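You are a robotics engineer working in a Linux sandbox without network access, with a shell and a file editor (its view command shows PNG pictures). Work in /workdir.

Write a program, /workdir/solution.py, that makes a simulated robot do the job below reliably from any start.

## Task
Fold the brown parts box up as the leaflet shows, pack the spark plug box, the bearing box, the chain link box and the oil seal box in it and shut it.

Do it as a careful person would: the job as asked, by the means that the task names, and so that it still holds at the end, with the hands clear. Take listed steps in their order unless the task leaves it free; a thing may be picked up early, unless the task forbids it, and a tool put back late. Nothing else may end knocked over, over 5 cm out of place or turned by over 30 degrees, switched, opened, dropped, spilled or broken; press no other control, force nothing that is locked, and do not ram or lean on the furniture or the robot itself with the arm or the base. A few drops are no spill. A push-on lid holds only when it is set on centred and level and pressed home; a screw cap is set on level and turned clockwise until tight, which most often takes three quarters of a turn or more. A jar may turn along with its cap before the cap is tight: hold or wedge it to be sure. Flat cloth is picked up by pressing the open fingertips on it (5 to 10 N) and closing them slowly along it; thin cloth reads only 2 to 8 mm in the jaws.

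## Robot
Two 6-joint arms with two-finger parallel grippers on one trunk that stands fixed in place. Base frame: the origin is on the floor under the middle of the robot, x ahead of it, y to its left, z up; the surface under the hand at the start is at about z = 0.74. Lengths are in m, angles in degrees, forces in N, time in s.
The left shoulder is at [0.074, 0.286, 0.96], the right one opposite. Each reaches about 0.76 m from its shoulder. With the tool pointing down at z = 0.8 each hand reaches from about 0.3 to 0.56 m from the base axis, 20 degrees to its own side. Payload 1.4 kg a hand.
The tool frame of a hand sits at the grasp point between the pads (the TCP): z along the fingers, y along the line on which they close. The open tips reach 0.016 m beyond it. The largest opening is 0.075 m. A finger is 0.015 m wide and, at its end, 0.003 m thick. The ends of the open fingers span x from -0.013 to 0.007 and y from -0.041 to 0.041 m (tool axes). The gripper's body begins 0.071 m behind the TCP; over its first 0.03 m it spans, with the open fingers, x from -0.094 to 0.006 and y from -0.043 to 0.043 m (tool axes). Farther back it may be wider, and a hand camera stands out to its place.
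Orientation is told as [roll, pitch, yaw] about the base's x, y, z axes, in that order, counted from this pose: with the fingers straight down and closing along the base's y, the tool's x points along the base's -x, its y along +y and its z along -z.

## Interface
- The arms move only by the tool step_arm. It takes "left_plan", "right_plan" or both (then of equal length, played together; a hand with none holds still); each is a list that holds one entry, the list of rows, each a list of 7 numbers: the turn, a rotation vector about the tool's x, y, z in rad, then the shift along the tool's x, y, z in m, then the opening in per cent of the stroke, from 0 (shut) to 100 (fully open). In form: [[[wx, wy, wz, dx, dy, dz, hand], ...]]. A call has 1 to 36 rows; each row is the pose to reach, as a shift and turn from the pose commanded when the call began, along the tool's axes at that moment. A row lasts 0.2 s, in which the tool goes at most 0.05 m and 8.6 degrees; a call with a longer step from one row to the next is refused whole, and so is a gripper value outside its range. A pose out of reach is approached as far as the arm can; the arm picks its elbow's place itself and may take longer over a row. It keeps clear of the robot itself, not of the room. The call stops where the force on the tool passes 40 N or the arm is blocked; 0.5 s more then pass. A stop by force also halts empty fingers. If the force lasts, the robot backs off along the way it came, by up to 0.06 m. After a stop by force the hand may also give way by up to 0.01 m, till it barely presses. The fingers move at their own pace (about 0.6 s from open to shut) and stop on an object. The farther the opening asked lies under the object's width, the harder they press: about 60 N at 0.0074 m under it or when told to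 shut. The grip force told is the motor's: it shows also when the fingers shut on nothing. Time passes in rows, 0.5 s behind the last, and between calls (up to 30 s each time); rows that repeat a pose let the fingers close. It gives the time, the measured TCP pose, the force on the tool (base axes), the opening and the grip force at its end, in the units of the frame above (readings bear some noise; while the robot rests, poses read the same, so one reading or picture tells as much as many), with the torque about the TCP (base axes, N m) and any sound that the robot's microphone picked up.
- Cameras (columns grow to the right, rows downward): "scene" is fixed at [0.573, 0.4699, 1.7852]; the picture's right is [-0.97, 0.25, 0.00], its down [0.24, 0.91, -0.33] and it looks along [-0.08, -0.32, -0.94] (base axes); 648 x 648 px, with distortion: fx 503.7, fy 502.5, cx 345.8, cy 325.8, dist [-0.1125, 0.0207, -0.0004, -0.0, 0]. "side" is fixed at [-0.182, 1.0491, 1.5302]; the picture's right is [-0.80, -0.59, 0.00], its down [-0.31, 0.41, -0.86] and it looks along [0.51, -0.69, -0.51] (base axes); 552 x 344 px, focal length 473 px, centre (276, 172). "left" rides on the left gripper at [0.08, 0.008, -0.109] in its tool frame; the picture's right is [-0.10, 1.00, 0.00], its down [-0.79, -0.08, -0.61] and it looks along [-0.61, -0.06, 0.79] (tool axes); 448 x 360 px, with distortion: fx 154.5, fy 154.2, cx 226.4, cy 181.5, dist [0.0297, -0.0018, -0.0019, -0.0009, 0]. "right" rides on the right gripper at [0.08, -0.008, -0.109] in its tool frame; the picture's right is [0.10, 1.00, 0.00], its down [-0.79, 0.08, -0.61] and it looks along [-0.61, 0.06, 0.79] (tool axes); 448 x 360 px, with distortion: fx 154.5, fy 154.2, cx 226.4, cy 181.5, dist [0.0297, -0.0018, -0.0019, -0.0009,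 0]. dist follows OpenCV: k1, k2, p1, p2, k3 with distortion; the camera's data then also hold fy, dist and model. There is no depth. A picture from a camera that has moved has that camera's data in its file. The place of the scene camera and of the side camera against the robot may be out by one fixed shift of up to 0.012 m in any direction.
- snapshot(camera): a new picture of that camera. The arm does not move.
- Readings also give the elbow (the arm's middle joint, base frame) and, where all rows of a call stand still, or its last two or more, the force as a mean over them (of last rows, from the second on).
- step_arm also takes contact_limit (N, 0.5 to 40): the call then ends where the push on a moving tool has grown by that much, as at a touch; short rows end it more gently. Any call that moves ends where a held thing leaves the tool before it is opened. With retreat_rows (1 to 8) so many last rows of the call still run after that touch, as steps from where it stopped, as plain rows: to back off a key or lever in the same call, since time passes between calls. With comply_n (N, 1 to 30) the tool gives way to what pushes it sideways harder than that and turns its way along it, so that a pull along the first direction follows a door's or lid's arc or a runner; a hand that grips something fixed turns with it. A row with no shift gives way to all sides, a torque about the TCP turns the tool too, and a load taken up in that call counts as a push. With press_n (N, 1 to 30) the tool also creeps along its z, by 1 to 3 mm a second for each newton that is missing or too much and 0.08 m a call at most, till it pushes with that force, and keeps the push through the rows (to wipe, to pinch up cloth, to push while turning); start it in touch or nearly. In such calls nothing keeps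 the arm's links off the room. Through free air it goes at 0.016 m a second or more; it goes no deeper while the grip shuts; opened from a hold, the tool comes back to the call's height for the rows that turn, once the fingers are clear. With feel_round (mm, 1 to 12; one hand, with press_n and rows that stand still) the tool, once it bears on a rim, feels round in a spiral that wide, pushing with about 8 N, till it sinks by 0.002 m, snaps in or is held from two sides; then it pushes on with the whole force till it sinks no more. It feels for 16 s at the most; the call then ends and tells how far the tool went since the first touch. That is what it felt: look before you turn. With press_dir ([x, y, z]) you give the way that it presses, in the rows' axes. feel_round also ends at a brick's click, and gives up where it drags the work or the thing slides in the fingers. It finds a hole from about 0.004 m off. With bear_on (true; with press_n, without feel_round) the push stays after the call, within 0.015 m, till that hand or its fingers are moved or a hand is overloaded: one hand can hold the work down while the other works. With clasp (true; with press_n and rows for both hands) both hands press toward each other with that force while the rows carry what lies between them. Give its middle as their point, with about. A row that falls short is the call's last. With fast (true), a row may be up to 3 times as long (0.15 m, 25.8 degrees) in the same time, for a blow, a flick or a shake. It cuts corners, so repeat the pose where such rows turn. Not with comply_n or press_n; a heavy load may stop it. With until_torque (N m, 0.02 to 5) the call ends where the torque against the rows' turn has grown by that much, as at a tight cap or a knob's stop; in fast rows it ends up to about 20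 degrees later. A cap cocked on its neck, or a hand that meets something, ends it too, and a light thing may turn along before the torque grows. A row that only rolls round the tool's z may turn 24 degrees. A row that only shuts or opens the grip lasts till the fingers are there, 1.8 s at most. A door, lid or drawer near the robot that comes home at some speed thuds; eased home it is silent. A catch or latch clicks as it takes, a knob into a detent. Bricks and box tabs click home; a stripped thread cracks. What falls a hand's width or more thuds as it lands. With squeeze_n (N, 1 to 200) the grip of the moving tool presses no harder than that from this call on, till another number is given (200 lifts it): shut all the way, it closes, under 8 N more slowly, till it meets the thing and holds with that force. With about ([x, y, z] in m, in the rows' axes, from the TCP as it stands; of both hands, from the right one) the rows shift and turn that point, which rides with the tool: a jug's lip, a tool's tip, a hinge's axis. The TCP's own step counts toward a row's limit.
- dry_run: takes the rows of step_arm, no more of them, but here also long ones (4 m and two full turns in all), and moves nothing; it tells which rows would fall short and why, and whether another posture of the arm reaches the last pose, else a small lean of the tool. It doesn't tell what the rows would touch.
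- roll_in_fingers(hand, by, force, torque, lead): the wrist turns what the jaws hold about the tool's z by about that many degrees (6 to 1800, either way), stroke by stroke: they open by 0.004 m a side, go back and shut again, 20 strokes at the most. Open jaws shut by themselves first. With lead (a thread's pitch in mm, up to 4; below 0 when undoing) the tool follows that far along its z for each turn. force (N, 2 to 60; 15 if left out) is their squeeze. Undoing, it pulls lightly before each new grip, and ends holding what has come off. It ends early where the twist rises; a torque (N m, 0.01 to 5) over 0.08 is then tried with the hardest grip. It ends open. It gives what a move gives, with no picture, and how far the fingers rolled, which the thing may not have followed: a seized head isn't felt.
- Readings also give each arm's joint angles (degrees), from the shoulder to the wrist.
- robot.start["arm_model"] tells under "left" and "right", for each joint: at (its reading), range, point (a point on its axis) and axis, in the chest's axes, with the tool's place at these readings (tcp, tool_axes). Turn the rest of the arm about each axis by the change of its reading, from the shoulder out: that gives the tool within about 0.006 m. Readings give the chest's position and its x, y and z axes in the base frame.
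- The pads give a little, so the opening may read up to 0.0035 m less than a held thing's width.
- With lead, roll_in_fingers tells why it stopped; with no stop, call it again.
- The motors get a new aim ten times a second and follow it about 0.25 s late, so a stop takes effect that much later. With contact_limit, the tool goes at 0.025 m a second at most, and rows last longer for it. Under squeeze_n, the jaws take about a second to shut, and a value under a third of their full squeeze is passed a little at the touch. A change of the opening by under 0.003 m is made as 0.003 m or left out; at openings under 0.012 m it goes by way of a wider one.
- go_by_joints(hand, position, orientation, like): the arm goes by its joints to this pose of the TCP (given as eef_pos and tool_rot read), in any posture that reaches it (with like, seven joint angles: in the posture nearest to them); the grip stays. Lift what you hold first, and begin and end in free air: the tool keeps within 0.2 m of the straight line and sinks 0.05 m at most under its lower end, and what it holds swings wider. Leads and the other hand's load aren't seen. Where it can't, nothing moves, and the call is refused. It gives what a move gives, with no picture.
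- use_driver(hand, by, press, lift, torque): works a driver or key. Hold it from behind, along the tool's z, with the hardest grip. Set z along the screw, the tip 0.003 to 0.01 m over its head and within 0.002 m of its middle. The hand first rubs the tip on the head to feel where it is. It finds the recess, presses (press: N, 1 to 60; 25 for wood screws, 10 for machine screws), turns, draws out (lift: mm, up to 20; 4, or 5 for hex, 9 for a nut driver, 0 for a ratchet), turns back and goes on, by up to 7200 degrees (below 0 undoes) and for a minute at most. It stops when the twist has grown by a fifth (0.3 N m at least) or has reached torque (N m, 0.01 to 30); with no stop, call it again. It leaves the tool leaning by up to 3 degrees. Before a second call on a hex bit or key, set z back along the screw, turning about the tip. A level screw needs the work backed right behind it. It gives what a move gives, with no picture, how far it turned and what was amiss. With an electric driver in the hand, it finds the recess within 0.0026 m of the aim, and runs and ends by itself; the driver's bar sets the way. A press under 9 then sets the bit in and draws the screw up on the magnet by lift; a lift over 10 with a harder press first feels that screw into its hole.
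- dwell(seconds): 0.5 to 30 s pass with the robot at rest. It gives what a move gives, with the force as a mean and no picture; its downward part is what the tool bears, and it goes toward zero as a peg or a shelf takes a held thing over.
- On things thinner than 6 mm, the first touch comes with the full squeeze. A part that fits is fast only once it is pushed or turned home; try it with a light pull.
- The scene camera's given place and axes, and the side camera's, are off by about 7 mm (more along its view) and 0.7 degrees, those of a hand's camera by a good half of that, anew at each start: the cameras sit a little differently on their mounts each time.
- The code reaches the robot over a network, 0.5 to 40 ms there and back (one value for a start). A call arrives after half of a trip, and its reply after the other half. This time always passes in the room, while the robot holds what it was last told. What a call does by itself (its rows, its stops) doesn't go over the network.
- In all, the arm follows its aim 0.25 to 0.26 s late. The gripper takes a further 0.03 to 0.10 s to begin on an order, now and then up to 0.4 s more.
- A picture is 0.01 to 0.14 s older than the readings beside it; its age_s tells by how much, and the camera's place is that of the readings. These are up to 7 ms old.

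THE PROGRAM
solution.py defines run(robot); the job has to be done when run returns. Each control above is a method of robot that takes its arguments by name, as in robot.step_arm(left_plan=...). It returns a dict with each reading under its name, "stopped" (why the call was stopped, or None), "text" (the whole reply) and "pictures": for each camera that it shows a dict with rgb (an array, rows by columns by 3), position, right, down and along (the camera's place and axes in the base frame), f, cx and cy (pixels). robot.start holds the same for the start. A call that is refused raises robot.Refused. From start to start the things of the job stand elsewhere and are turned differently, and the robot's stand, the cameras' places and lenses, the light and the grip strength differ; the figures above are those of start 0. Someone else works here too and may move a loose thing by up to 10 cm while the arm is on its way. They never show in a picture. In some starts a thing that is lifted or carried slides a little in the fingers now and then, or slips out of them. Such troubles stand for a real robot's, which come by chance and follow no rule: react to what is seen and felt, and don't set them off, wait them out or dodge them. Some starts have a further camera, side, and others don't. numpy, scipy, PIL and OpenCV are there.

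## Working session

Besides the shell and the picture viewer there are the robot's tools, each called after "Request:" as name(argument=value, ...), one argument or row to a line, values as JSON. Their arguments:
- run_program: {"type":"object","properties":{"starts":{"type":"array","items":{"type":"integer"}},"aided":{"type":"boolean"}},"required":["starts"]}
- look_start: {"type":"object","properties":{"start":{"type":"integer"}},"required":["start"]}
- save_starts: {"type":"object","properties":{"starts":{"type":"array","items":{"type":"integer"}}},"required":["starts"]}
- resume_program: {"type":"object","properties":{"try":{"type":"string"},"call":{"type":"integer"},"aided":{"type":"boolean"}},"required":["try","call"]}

Start 0 reads:
clock: 0.0
left_eef_pos: [0.2724, 0.034, 0.9526]
left_tool_rot: [-0.1, -0.6, -0.5]
left_force: [-1.0, 0.5, 0.2]
left_wrist_torque: [0.0, -0.02, 0.0]
left_width: 0.0752
left_finger_force: 0.1
left_joint angles: [46.2, 21.2, 0.0, 85.4, 72.9, 90.3, 45.8]
left_elbow: [0.1399, 0.2159, 1.2062]
right_eef_pos: [0.3055, -0.2507, 0.9941]
right_tool_rot: [0.4, -0.2, 0.5]
right_force: [-0.7, 0.2, -0.2]
right_wrist_torque: [0.01, -0.01, 0.05]
right_width: 0.0752
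right_finger_force: 0.1
right_joint angles: [9.6, 4.5, 0.0, 96.6, 78.6, 89.7, 9.1]
right_elbow: [0.0999, -0.2929, 1.2229]
chest position: [-0.0, 0.0001, 0.9598]
chest axes: [[1.0, 0.0, 0.0], [0.0, 1.0, 0.0], [0.0, 0.0, 1.0]]
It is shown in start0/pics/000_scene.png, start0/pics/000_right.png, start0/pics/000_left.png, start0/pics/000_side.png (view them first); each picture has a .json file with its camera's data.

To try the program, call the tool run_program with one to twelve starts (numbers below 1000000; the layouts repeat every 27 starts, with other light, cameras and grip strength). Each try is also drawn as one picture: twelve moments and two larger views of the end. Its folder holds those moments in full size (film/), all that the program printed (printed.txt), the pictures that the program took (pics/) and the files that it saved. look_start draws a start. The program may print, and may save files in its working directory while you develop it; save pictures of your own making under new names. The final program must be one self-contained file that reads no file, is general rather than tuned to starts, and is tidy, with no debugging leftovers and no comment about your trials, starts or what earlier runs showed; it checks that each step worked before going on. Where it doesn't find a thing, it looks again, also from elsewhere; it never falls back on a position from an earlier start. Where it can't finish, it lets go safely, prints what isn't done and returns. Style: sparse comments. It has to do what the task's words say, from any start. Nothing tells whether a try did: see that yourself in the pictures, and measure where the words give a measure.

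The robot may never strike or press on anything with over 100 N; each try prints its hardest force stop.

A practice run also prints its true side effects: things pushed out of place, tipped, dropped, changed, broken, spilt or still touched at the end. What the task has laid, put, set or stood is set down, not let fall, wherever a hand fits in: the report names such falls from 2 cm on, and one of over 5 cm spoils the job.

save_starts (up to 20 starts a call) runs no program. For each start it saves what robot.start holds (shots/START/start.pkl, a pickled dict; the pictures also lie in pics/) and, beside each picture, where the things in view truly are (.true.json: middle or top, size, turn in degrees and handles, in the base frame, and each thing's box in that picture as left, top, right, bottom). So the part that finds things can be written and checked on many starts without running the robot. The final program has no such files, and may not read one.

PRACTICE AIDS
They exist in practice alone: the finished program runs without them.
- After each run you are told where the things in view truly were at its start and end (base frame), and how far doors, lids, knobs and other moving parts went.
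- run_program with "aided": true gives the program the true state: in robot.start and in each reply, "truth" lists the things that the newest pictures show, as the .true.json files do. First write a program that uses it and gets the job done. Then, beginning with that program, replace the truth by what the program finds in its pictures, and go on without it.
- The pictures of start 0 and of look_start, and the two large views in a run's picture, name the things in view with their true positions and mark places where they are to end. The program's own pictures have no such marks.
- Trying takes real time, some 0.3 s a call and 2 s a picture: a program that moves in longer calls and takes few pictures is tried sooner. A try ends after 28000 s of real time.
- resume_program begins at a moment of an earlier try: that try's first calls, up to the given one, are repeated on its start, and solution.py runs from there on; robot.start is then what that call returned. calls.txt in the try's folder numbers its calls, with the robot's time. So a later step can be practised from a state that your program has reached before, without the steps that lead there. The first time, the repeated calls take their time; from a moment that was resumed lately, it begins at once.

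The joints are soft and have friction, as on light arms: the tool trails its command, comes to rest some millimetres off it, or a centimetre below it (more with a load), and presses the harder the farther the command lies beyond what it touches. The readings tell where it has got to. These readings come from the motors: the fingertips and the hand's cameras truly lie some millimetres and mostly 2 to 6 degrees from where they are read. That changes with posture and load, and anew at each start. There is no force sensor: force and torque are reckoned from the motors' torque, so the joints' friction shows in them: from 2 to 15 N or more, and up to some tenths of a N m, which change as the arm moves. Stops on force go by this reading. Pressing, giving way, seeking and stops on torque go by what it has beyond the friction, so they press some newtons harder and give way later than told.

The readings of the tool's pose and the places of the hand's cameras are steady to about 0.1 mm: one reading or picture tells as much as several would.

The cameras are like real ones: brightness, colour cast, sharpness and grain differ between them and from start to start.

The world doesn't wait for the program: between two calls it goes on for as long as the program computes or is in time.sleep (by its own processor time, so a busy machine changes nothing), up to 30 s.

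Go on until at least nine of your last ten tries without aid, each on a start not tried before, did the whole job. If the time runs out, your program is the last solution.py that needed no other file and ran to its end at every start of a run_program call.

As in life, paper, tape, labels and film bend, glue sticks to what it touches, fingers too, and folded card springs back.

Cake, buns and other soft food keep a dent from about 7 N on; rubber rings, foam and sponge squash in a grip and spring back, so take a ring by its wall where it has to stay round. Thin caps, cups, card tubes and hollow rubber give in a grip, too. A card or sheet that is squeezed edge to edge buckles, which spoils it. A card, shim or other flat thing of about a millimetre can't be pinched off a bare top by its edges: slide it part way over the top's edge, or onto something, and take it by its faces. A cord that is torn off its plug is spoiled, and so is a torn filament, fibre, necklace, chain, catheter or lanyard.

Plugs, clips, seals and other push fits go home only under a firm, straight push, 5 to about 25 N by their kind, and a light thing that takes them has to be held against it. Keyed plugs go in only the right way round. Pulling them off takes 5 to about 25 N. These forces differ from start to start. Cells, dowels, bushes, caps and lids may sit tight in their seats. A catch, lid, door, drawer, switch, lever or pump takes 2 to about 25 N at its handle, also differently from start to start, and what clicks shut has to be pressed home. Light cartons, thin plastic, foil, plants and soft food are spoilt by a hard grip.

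```bash
cd /workdir; ls -laR . | head -60; cat start0/pics/*.json; nproc; free -g
```

```text
.:
total 16
drwxr-xr-x  4 agent agent 4096 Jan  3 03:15 .
drwxr-xr-x 22 root  root  4096 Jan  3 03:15 ..
drwxr-xr-x  2 agent agent 4096 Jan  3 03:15 pics
drwxr-xr-x  3 agent agent 4096 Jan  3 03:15 start0

./pics:
total 8
drwxr-xr-x 2 agent agent 4096 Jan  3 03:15 .
drwxr-xr-x 4 agent agent 4096 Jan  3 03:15 ..

./start0:
total 12
drwxr-xr-x 3 agent agent 4096 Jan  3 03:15 .
drwxr-xr-x 4 agent agent 4096 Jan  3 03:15 ..
drwxr-xr-x 2 agent agent 4096 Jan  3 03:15 pics

./start0/pics:
total 1324
drwxr-xr-x 2 agent agent   4096 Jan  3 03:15 .
drwxr-xr-x 3 agent agent   4096 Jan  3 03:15 ..
-rw-r--r-- 1 agent agent    278 Jan  1  1970 000_left.json
-rw-r--r-- 1 agent agent 255395 Jan  1  1970 000_left.png
-rw-r--r-- 1 agent agent    278 Jan  1  1970 000_right.json
-rw-r--r-- 1 agent agent 216474 Jan  1  1970 000_right.png
-rw-r--r-- 1 agent agent    273 Jan  1  1970 000_scene.json
-rw-r--r-- 1 agent agent 566781 Jan  1  1970 000_scene.png
-rw-r--r-- 1 agent agent    197 Jan  1  1970 000_side.json
-rw-r--r-- 1 agent agent 284692 Jan  1  1970 000_side.png
{"position": [0.191, 0.0429, 1.0595], "right": [0.1061, 0.9943, -0.0009], "down": [0.7803, -0.0826, 0.6199], "along": [0.6164, -0.0665, -0.7847], "f": 154.5, "cx": 226.4, "cy": 181.5, "fy": 154.2, "dist": [0.0297, -0.0018, -0.0019, -0.0009, 0], "model": "radial", "age_s": 0.04}{"position": [0.2251, -0.2604, 1.1037], "right": [-0.1064, 0.9943, 0.006], "down": [0.7843, 0.0803, 0.6152], "along": [0.6113, 0.0702, -0.7883], "f": 154.5, "cx": 226.4, "cy": 181.5, "fy": 154.2, "dist": [0.0297, -0.0018, -0.0019, -0.0009, 0], "model": "radial", "age_s": 0.023}{"position": [0.573, 0.4699, 1.7852], "right": [-0.9677, 0.2521, 0.0], "down": [0.2381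, 0.9138, -0.3291], "along": [-0.083, -0.3184, -0.9443], "f": 503.7, "cx": 345.8, "cy": 325.8, "fy": 502.5, "dist": [-0.1125, 0.0207, -0.0004, -0.0, 0], "model": "radial", "age_s": 0.065}{"position": [-0.182, 1.0491, 1.5302], "right": [-0.8048, -0.5936, 0.0], "down": [-0.3053, 0.414, -0.8576], "along": [0.509, -0.6901, -0.5144], "f": 472.6, "cx": 276.0, "cy": 172.0, "age_s": 0.055}2
               total        used        free      shared  buff/cache   available
Mem:               3           0           3           0           0           3
Swap:              0           0           0
```

View /workdir/start0/pics/000_scene.png

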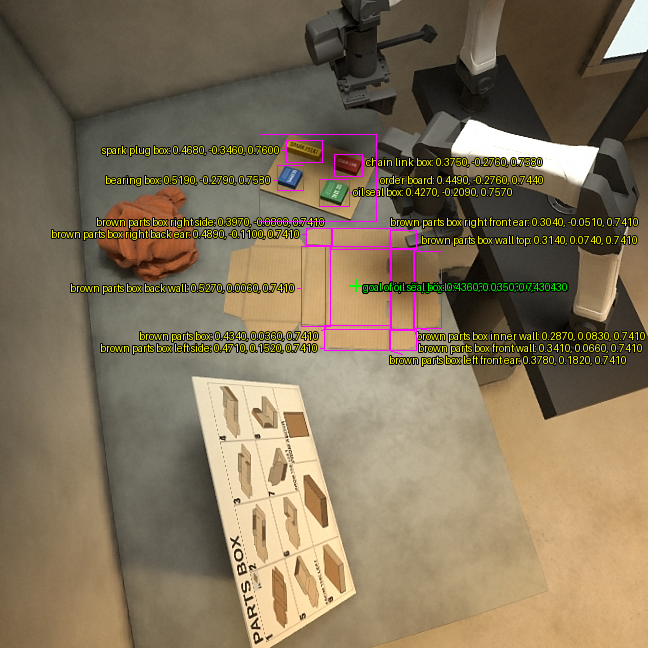

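View /workdir/start0/pics/000_right.png

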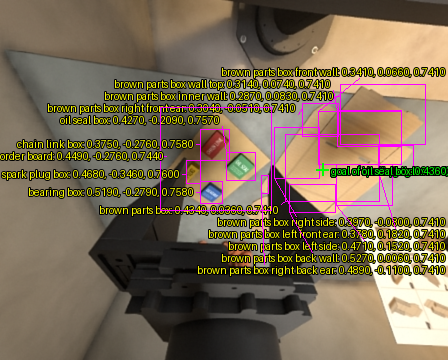

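View /workdir/start0/pics/000_left.png

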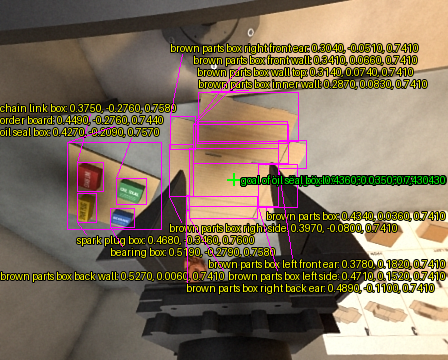

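View /workdir/start0/pics/000_side.png

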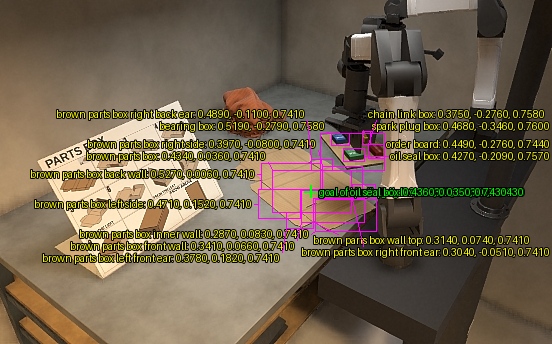

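Request:
save_starts(
  starts=[0,1,2,3,4,5,6,7,8,9,10,11,12,13,14,15,16,17,18,19],
)

```text
shots/0: start.pkl, pics/000_scene.true.json, pics/000_right.true.json, pics/000_left.true.json, pics/000_side.true.json
shots/1: start.pkl, pics/000_scene.true.json, pics/000_right.true.json, pics/000_left.true.json, pics/000_side.true.json
shots/2: start.pkl, pics/000_scene.true.json, pics/000_right.true.json, pics/000_left.true.json, pics/000_side.true.json
shots/3: start.pkl, pics/000_scene.true.json, pics/000_right.true.json, pics/000_left.true.json, pics/000_side.true.json
shots/4: start.pkl, pics/000_scene.true.json, pics/000_right.true.json, pics/000_left.true.json, pics/000_side.true.json
shots/5: start.pkl, pics/000_scene.true.json, pics/000_right.true.json, pics/000_left.true.json, pics/000_side.true.json
shots/6: start.pkl, pics/000_scene.true.json, pics/000_right.true.json, pics/000_left.true.json, pics/000_side.true.json
shots/7: start.pkl, pics/000_scene.true.json, pics/000_right.true.json, pics/000_left.true.json, pics/000_side.true.json
shots/8: start.pkl, pics/000_scene.true.json, pics/000_right.true.json, pics/000_left.true.json, pics/000_side.true.json
shots/9: start.pkl, pics/000_scene.true.json, pics/000_right.true.json, pics/000_left.true.json, pics/000_side.true.json
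shots/10: start.pkl, pics/000_scene.true.json, pics/000_right.true.json, pics/000_left.true.json, pics/000_side.true.json
shots/11: start.pkl, pics/000_scene.true.json, pics/000_right.true.json, pics/000_left.true.json, pics/000_side.true.json
shots/12: start.pkl, pics/000_scene.true.json, pics/000_right.true.json, pics/000_left.true.json, pics/000_side.true.json
shots/13: start.pkl, pics/000_scene.true.json, pics/000_right.true.json, pics/000_left.true.json, pics/000_side.true.json
shots/14: start.pkl, pics/000_scene.true.json, pics/000_right.true.json, pics/000_left.true.json, pics/000_side.true.json
shots/15: start.pkl, pics/000_scene.true.json, pics/000_right.true.json, pics/000_left.true.json, pics/000_side.true.json
shots/16: start.pkl, pics/000_scene.true.json, pics/000_right.true.json, pics/000_left.true.json, pics/000_side.true.json
shots/17: start.pkl, pics/000_scene.true.json, pics/000_right.true.json, pics/000_left.true.json, pics/000_side.true.json
shots/18: start.pkl, pics/000_scene.true.json, pics/000_right.true.json, pics/000_left.true.json, pics/000_side.true.json
shots/19: start.pkl, pics/000_scene.true.json, pics/000_right.true.json, pics/000_left.true.json, pics/000_side.true.json
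```

Request:
save_starts(
  starts=[20,21,22,23,24,25,26,27,28,29,30,31,32,33,34,35,36,37,38,39],
)

```text
shots/20: start.pkl, pics/000_scene.true.json, pics/000_right.true.json, pics/000_left.true.json, pics/000_side.true.json
shots/21: start.pkl, pics/000_scene.true.json, pics/000_right.true.json, pics/000_left.true.json, pics/000_side.true.json
shots/22: start.pkl, pics/000_scene.true.json, pics/000_right.true.json, pics/000_left.true.json, pics/000_side.true.json
shots/23: start.pkl, pics/000_scene.true.json, pics/000_right.true.json, pics/000_left.true.json, pics/000_side.true.json
shots/24: start.pkl, pics/000_scene.true.json, pics/000_right.true.json, pics/000_left.true.json, pics/000_side.true.json
shots/25: start.pkl, pics/000_scene.true.json, pics/000_right.true.json, pics/000_left.true.json, pics/000_side.true.json
shots/26: start.pkl, pics/000_scene.true.json, pics/000_right.true.json, pics/000_left.true.json, pics/000_side.true.json
shots/27: start.pkl, pics/000_scene.true.json, pics/000_right.true.json, pics/000_left.true.json, pics/000_side.true.json
shots/28: start.pkl, pics/000_scene.true.json, pics/000_right.true.json, pics/000_left.true.json, pics/000_side.true.json
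shots/29: start.pkl, pics/000_scene.true.json, pics/000_right.true.json, pics/000_left.true.json, pics/000_side.true.json
shots/30: start.pkl, pics/000_scene.true.json, pics/000_right.true.json, pics/000_left.true.json, pics/000_side.true.json
shots/31: start.pkl, pics/000_scene.true.json, pics/000_right.true.json, pics/000_left.true.json, pics/000_side.true.json
shots/32: start.pkl, pics/000_scene.true.json, pics/000_right.true.json, pics/000_left.true.json, pics/000_side.true.json
shots/33: start.pkl, pics/000_scene.true.json, pics/000_right.true.json, pics/000_left.true.json, pics/000_side.true.json
shots/34: start.pkl, pics/000_scene.true.json, pics/000_right.true.json, pics/000_left.true.json, pics/000_side.true.json
shots/35: start.pkl, pics/000_scene.true.json, pics/000_right.true.json, pics/000_left.true.json, pics/000_side.true.json
shots/36: start.pkl, pics/000_scene.true.json, pics/000_right.true.json, pics/000_left.true.json, pics/000_side.true.json
shots/37: start.pkl, pics/000_scene.true.json, pics/000_right.true.json, pics/000_left.true.json, pics/000_side.true.json
shots/38: start.pkl, pics/000_scene.true.json, pics/000_right.true.json, pics/000_left.true.json, pics/000_side.true.json
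shots/39: start.pkl, pics/000_scene.true.json, pics/000_right.true.json, pics/000_left.true.json, pics/000_side.true.json
```

```bash
cd /workdir; ls -la shots/0 shots/0/pics; cat shots/0/pics/000_scene.true.json; python3 -c "
import pickle
d=pickle.load(open('shots/0/start.pkl','rb'))
for k,v in d.items():
    if k=='pictures':
        for c,p in v.items(): print(c,{a:(b.shape if hasattr(b,'shape') and a=='rgb' else b) for a,b in p.items()})
    else: print(k,':',v)
"; python3 -V; pip list 2>/dev/null
```

```text
shots/0:
total 2752
drwxr-xr-x  3 agent agent    4096 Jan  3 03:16 .
drwxr-xr-x 42 agent agent    4096 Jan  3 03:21 ..
drwxr-xr-x  2 agent agent    4096 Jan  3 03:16 pics
-rw-r--r--  1 agent agent 2802378 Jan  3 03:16 start.pkl

shots/0/pics:
total 1284
drwxr-xr-x 2 agent agent   4096 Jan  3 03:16 .
drwxr-xr-x 3 agent agent   4096 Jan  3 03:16 ..
-rw-r--r-- 1 agent agent    278 Jan  1  1970 000_left.json
-rw-r--r-- 1 agent agent 239524 Jan  1  1970 000_left.png
-rw-r--r-- 1 agent agent   3282 Jan  1  1970 000_left.true.json
-rw-r--r-- 1 agent agent    278 Jan  1  1970 000_right.json
-rw-r--r-- 1 agent agent 192431 Jan  1  1970 000_right.png
-rw-r--r-- 1 agent agent   3286 Jan  1  1970 000_right.true.json
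-rw-r--r-- 1 agent agent    273 Jan  1  1970 000_scene.json
-rw-r--r-- 1 agent agent 564028 Jan  1  1970 000_scene.png
-rw-r--r-- 1 agent agent   3287 Jan  1  1970 000_scene.true.json
-rw-r--r-- 1 agent agent    197 Jan  1  1970 000_side.json
-rw-r--r-- 1 agent agent 271238 Jan  1  1970 000_side.png
-rw-r--r-- 1 agent agent   3287 Jan  1  1970 000_side.true.json
{"time_s": 0.0, "things": [{"name": "brown parts box", "centre": [0.434, 0.036, 0.741], "size": [0.193, 0.143, 0.003], "yaw": -108.0, "tilt": 0, "foot_top_z": [0.74, 0.743], "box": [325, 246, 391, 329]}, {"name": "spark plug box", "centre": [0.468, -0.346, 0.76], "size": [0.023, 0.088, 0.022], "yaw": 53.0, "tilt": 0, "foot_top_z": [0.749, 0.771], "box": [286, 140, 322, 162]}, {"name": "brown parts box inside", "top": [0.436, 0.035, 0.743], "size": [0.166, 0.106], "yaw": -108.0}, {"name": "bearing box", "centre": [0.519, -0.279, 0.758], "size": [0.046, 0.046, 0.018], "yaw": 53.0, "tilt": 0, "foot_top_z": [0.749, 0.767], "box": [277, 165, 303, 190]}, {"name": "chain link box", "centre": [0.375, -0.276, 0.758], "size": [0.036, 0.06, 0.018], "yaw": 53.0, "tilt": 0, "foot_top_z": [0.749, 0.767], "box": [334, 154, 362, 176]}, {"name": "oil seal box", "centre": [0.427, -0.209, 0.757], "size": [0.05, 0.054, 0.017], "yaw": 53.0, "tilt": 0, "foot_top_z": [0.749, 0.766], "box": [319, 179, 349, 206]}, {"name": "brown parts box inner wall", "centre": [0.287, 0.083, 0.741], "handles": [[0.27, 0.088, 0.741]], "moves": "turns", "axis": [0.3, 0.95, 0.0], "pivot": [0.311, 0.075, 0.741], "now": -0.0, "shut_open": [90.0, 0.0], "box": [417, 251, 441, 328]}, {"name": "brown parts box wall top", "centre": [0.314, 0.074, 0.741], "moves": "turns", "axis": [0.3, 0.95, 0.0], "pivot": [0.317, 0.073, 0.741], "now": -0.0, "shut_open": [90.0,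 0.0], "box": [413, 251, 417, 328]}, {"name": "brown parts box front wall", "centre": [0.341, 0.066, 0.741], "moves": "turns", "axis": [0.3, 0.95, 0.0], "pivot": [0.366, 0.058, 0.741], "now": -0.0, "shut_open": [90.0, 0.0], "box": [390, 248, 414, 330]}, {"name": "brown parts box right front ear", "centre": [0.304, -0.051, 0.741], "handles": [[0.284, -0.04, 0.741]], "moves": "turns", "axis": [0.3, 0.95, 0.0], "pivot": [0.332, -0.06, 0.741], "now": -0.0, "shut_open": [90.0, 0.0], "box": [390, 230, 416, 249]}, {"name": "brown parts box right side", "centre": [0.397, -0.08, 0.741], "moves": "turns", "axis": [-0.95, 0.3, 0.0], "pivot": [0.405, -0.056, 0.741], "now": 0.0, "shut_open": [90.0, 0.0], "box": [331, 228, 390, 249]}, {"name": "brown parts box left front ear", "centre": [0.378, 0.182, 0.741], "handles": [[0.353, 0.179, 0.741]], "moves": "turns", "axis": [0.3, 0.95, 0.0], "pivot": [0.406, 0.174, 0.741], "now": -0.0, "shut_open": [90.0, 0.0], "box": [389, 329, 416, 350]}, {"name": "order board", "centre": [0.449, -0.276, 0.744], "size": [0.18, 0.24, 0.009], "yaw": 53.0, "tilt": 0, "foot_top_z": [0.74, 0.749], "box": [259, 134, 376, 221]}, {"name": "brown parts box left side", "centre": [0.471, 0.152, 0.741], "moves": "turns", "axis": [0.95, -0.3, 0.0], "pivot": [0.463, 0.128, 0.741], "now": 0.0, "shut_open": [90.0, 0.0], "box": [324, 325, 390, 350]}, {"name": "brown parts box back wall", "centre": [0.527, 0.006, 0.741], "moves": "turns", "axis": [-0.3, -0.95, 0.0], "pivot": [0.502, 0.014, 0.741], "now": -0.0, "shut_open": [90.0, 0.0], "box": [301, 246, 330, 326]}, {"name": "brown parts box right back ear", "centre": [0.489, -0.11, 0.741], "handles": [[0.511, -0.112, 0.741]], "moves": "turns", "axis": [-0.3, -0.95, 0.0], "pivot": [0.462, -0.102, 0.741], "now": 0.0, "shut_open":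 [90.0, 0.0], "box": [306, 228, 332, 245]}]}stopped : None
text : clock: 0.0
left_eef_pos: [0.2724, 0.034, 0.9526]
left_tool_rot: [-0.1, -0.6, -0.5]
left_force: [-1.0, 0.5, 0.2]
left_wrist_torque: [0.0, -0.02, 0.0]
left_width: 0.0752
left_finger_force: 0.1
left_joint angles: [46.2, 21.2, 0.0, 85.4, 72.9, 90.3, 45.8]
left_elbow: [0.1399, 0.2159, 1.2062]
right_eef_pos: [0.3055, -0.2507, 0.9941]
right_tool_rot: [0.4, -0.2, 0.5]
right_force: [-0.7, 0.2, -0.2]
right_wrist_torque: [0.01, -0.01, 0.05]
right_width: 0.0752
right_finger_force: 0.1
right_joint angles: [9.6, 4.5, 0.0, 96.6, 78.6, 89.7, 9.1]
right_elbow: [0.0999, -0.2929, 1.2229]
chest position: [-0.0, 0.0001, 0.9598]
chest axes: [[1.0, 0.0, 0.0], [0.0, 1.0, 0.0], [0.0, 0.0, 1.0]]
clock : 0.0
left_eef_pos : [0.2724, 0.034, 0.9526]
left_tool_rot : [-0.1, -0.6, -0.5]
left_force : [-1.0, 0.5, 0.2]
left_wrist_torque : [0.0, -0.02, 0.0]
left_width : 0.0752
left_finger_force : 0.1
left_joint angles : [46.2, 21.2, 0.0, 85.4, 72.9, 90.3, 45.8]
left_elbow : [0.1399, 0.2159, 1.2062]
right_eef_pos : [0.3055, -0.2507, 0.9941]
right_tool_rot : [0.4, -0.2, 0.5]
right_force : [-0.7, 0.2, -0.2]
right_wrist_torque : [0.01, -0.01, 0.05]
right_width : 0.0752
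right_finger_force : 0.1
right_joint angles : [9.6, 4.5, 0.0, 96.6, 78.6, 89.7, 9.1]
right_elbow : [0.0999, -0.2929, 1.2229]
chest position : [-0.0, 0.0001, 0.9598]
chest axes : [[1.0, 0.0, 0.0], [0.0, 1.0, 0.0], [0.0, 0.0, 1.0]]
scene {'position': array([0.573 , 0.4699, 1.7852]), 'right': array([-0.9677,  0.2521,  0.    ]), 'down': array([ 0.2381,  0.9138, -0.3291]), 'along': array([-0.083 , -0.3184, -0.9443]), 'f': 503.7, 'cx': 345.8, 'cy': 325.8, 'fy': 502.5, 'dist': array([-0.1125,  0.0207, -0.0004, -0.    ,  0.    ]), 'model': 'radial', 'age_s': 0.065, 'rgb': (648, 648, 3)}
right {'position': array([ 0.2251, -0.2604,  1.1037]), 'right': array([-0.1064,  0.9943,  0.006 ]), 'down': array([0.7843, 0.0803, 0.6152]), 'along': array([ 0.6113,  0.0702, -0.7883]), 'f': 154.5, 'cx': 226.4, 'cy': 181.5, 'fy': 154.2, 'dist': array([ 0.0297, -0.0018, -0.0019, -0.0009,  0.    ]), 'model': 'radial', 'age_s': 0.023, 'rgb': (360, 448, 3)}
left {'position': array([0.191 , 0.0429, 1.0595]), 'right': array([ 1.061e-01,  9.943e-01, -9.000e-04]), 'down': array([ 0.7803, -0.0826,  0.6199]), 'along': array([ 0.6164, -0.0665, -0.7847]), 'f': 154.5, 'cx': 226.4, 'cy': 181.5, 'fy': 154.2, 'dist': array([ 0.0297, -0.0018, -0.0019, -0.0009,  0.    ]), 'model': 'radial', 'age_s': 0.04, 'rgb': (360, 448, 3)}
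side {'position': array([-0.182 ,  1.0491,  1.5302]), 'right': array([-0.8048, -0.5936,  0.    ]), 'down': array([-0.3053,  0.414 , -0.8576]), 'along': array([ 0.509 , -0.6901, -0.5144]), 'f': 472.6, 'cx': 276.0, 'cy': 172.0, 'age_s': 0.055, 'rgb': (344, 552, 3)}
arm_model : {'left': {'at': [46.23, 21.23, 0.0, 85.41, 72.85, 90.35, 45.77], 'range': [[-148.0, 173.0], [-88.0, 118.0], [0.0, 0.0], [2.0, 175.0], [-88.0, 88.0], [2.0, 178.0], [-118.0, 118.0]], 'point': [[0.06, 0.3, -0.0409], [0.0738, 0.2855, 0.0], [0.0738, 0.2855, 0.0], [0.14, 0.2165, 0.2461], [0.3142, 0.0346, 0.2334], [0.342, 0.0056, 0.1598], [0.3151, 0.034, 0.1241]], 'axis': [[0.0, 0.0, -1.0], [0.7221, 0.6918, 0.0], [0.0, 0.0, 0.0], [0.7221, 0.6918, 0.0], [0.7221, 0.6918, 0.0], [0.6917, -0.7221, 0.0088], [-0.0105, 0.0021, 0.9999]], 'slides': [False, False, False, False, False, False, False], 'tcp': [0.2724, 0.0341, -0.0074], 'tool_axes': [[-0.9999, 0.0081, -0.0105], [0.0081, 1.0, -0.0021], [0.0105, -0.0021, -0.9999]]}, 'right': {'at': [9.59, 4.51, 0.0, 96.65, 78.57, 89.65, 9.07], 'range': [[-148.0, 173.0], [-88.0, 118.0], [0.0, 0.0], [2.0, 175.0], [-88.0, 88.0], [2.0, 178.0], [-118.0, 118.0]], 'point': [[0.06, -0.3, -0.0409], [0.0797, -0.2966, 0.0], [0.0797, -0.2966, 0.0], [0.1002, -0.2932, 0.2632], [0.3486, -0.2512, 0.2747], [0.3879, -0.2446, 0.2008], [0.3491, -0.2509, 0.1654]], 'axis': [[0.0, 0.0, 1.0], [-0.1666, 0.986, 0.0], [0.0, 0.0, 0.0], [-0.1666, 0.986, 0.0], [-0.1666, 0.986, 0.0], [-0.986, -0.1666, -0.0048], [0.0038, 0.0068, -1.0]], 'slides': [False, False, False, False, False, False, False], 'tcp': [0.3056, -0.2504, 0.0342], 'tool_axes': [[-1.0, -0.0091, -0.0038], [-0.0091, 0.9999, 0.0067], [0.0038, 0.0068, -1.0]]}}
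Python 3.13.15
```

```bash
cd /workdir; python3 -c "
import cv2, numpy as np, scipy, PIL
print(cv2.__version__, np.__version__, scipy.__version__, PIL.__version__)
im=cv2.imread('shots/0/pics/000_scene.png')
cv2.imwrite('/tmp/a.png',cv2.resize(im[110:380,190:460],None,fx=4,fy=4,interpolation=cv2.INTER_CUBIC))
im=cv2.imread('shots/0/pics/000_side.png')
cv2.imwrite('/tmp/b.png',cv2.resize(im[90:290,20:260],None,fx=5,fy=5,interpolation=cv2.INTER_CUBIC))
"; python3 -c "import matplotlib" ; python3 -c "import mujoco"; python3 -c "import torch"; python3 -c "import numba"; which gcc g++ cc
```

```text
4.12.0 2.3.5 1.16.1 12.3.0Traceback (most recent call last):
  File "<string>", line 1, in <module>
    import matplotlib
ModuleNotFoundError: No module named 'matplotlib'
Traceback (most recent call last):
  File "<string>", line 1, in <module>
    import torch
ModuleNotFoundError: No module named 'torch'
Traceback (most recent call last):
  File "<string>", line 1, in <module>
    import numba
ModuleNotFoundError: No module named 'numba'
which: no gcc in (/usr/local/sbin:/usr/local/bin:/usr/sbin:/usr/bin:/sbin:/bin)
which: no g++ in (/usr/local/sbin:/usr/local/bin:/usr/sbin:/usr/bin:/sbin:/bin)
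which: no cc in (/usr/local/sbin:/usr/local/bin:/usr/sbin:/usr/bin:/sbin:/bin)
```

View /tmp/a.png

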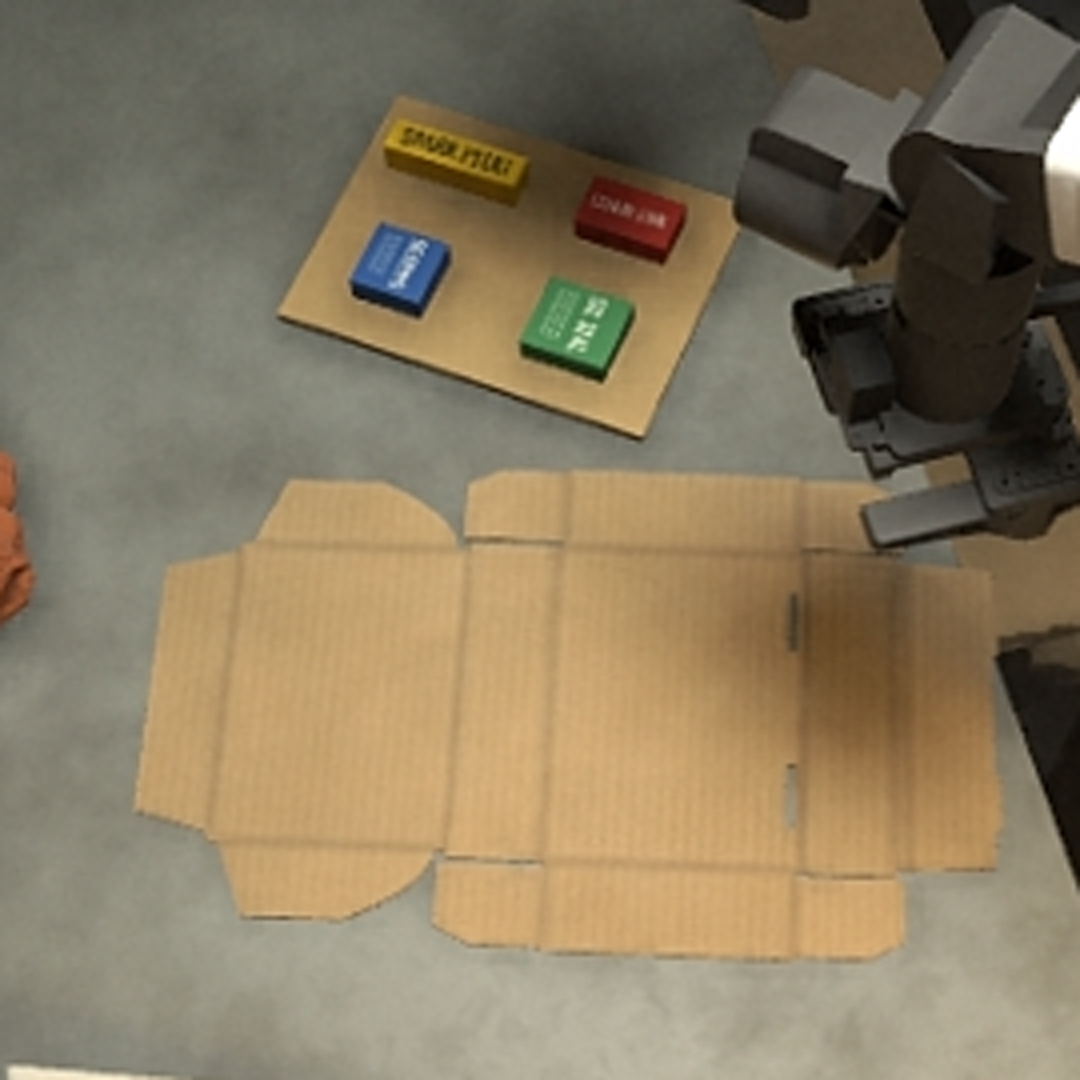

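View /tmp/b.png

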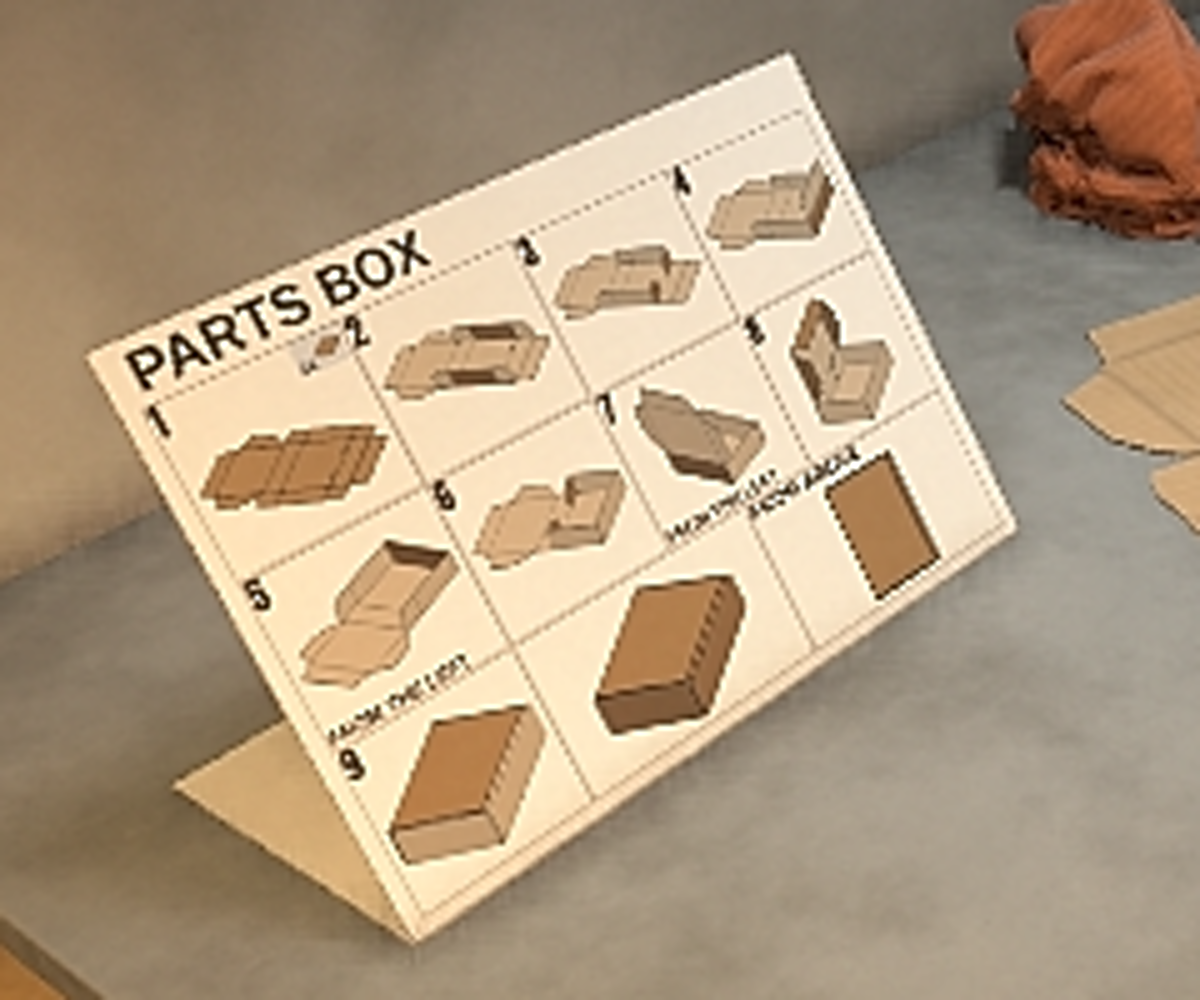

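```bash
cd /workdir; python3 -c "
import cv2, numpy as np, json
for k in range(3):
    ims=[]
    for s in range(k*9,k*9+9):
        im=cv2.imread(f'shots/{s}/pics/000_scene.png'); im=cv2.resize(im,(560,560),interpolation=cv2.INTER_AREA)
        cv2.putText(im,str(s),(10,30),0,1,(0,255,0),2); ims.append(im)
    cv2.imwrite(f'/tmp/g{k}.png',np.vstack([np.hstack(ims[i*3:i*3+3]) for i in range(3)]))
for s in range(40):
    T={t['name']:t for t in json.load(open(f'shots/{s}/pics/000_scene.true.json'))['things']}
    c=json.load(open(f'shots/{s}/pics/000_scene.json'))
    b=T['brown parts box']; o=T.get('order board')
    print(s,b['centre'],b['size'],b['yaw'],'| board',o['centre'],o['yaw'],o['size'],'|',c['position'],c['f'], len(T))
"
```

```text
0 [0.434, 0.036, 0.741] [0.193, 0.143, 0.003] -108.0 | board [0.449, -0.276, 0.744] 53.0 [0.18, 0.24, 0.009] | [0.573, 0.4699, 1.7852] 503.7 16
1 [0.382, 0.021, 0.741] [0.193, 0.143, 0.003] -78.0 | board [0.475, -0.264, 0.744] -31.0 [0.18, 0.24, 0.009] | [0.6314, 0.3071, 1.8068] 511.0 16
2 [0.522, 0.152, 0.741] [0.193, 0.143, 0.003] 30.0 | board [0.493, -0.185, 0.744] -25.0 [0.18, 0.24, 0.009] | [0.472, 0.4173, 1.8866] 482.8 16
3 [0.398, 0.111, 0.741] [0.193, 0.143, 0.003] -75.0 | board [0.351, -0.202, 0.744] 172.0 [0.18, 0.24, 0.009] | [0.7495, 0.3371, 2.1988] 735.2 16
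4 [0.429, 0.095, 0.741] [0.193, 0.143, 0.003] -72.0 | board [0.459, -0.219, 0.744] -132.0 [0.18, 0.24, 0.009] | [0.4119, 0.5281, 1.8675] 511.9 16
5 [0.436, 0.222, 0.741] [0.193, 0.143, 0.003] -100.0 | board [0.459, -0.093, 0.744] -131.0 [0.18, 0.24, 0.009] | [0.4915, 0.4086, 1.9036] 496.8 16
6 [0.481, 0.172, 0.741] [0.193, 0.143, 0.003] -90.0 | board [0.316, -0.184, 0.744] -13.0 [0.18, 0.24, 0.009] | [0.0695, 0.2578, 1.9099] 518.4 16
7 [0.458, 0.233, 0.741] [0.193, 0.143, 0.003] -99.0 | board [0.445, -0.133, 0.744] 76.0 [0.18, 0.24, 0.009] | [0.0719, 0.6019, 2.1806] 654.0 16
8 [0.42, 0.176, 0.741] [0.193, 0.143, 0.003] 23.0 | board [0.424, -0.242, 0.744] -141.0 [0.18, 0.24, 0.009] | [0.6197, 0.2421, 1.9182] 493.2 16Traceback (most recent call last):
  File "<string>", line 13, in <module>
    print(s,b['centre'],b['size'],b['yaw'],'| board',o['centre'],o['yaw'],o['size'],'|',c['position'],c['f'], len(T))
                                                     ~^^^^^^^^^^
TypeError: 'NoneType' object is not subscriptable
```

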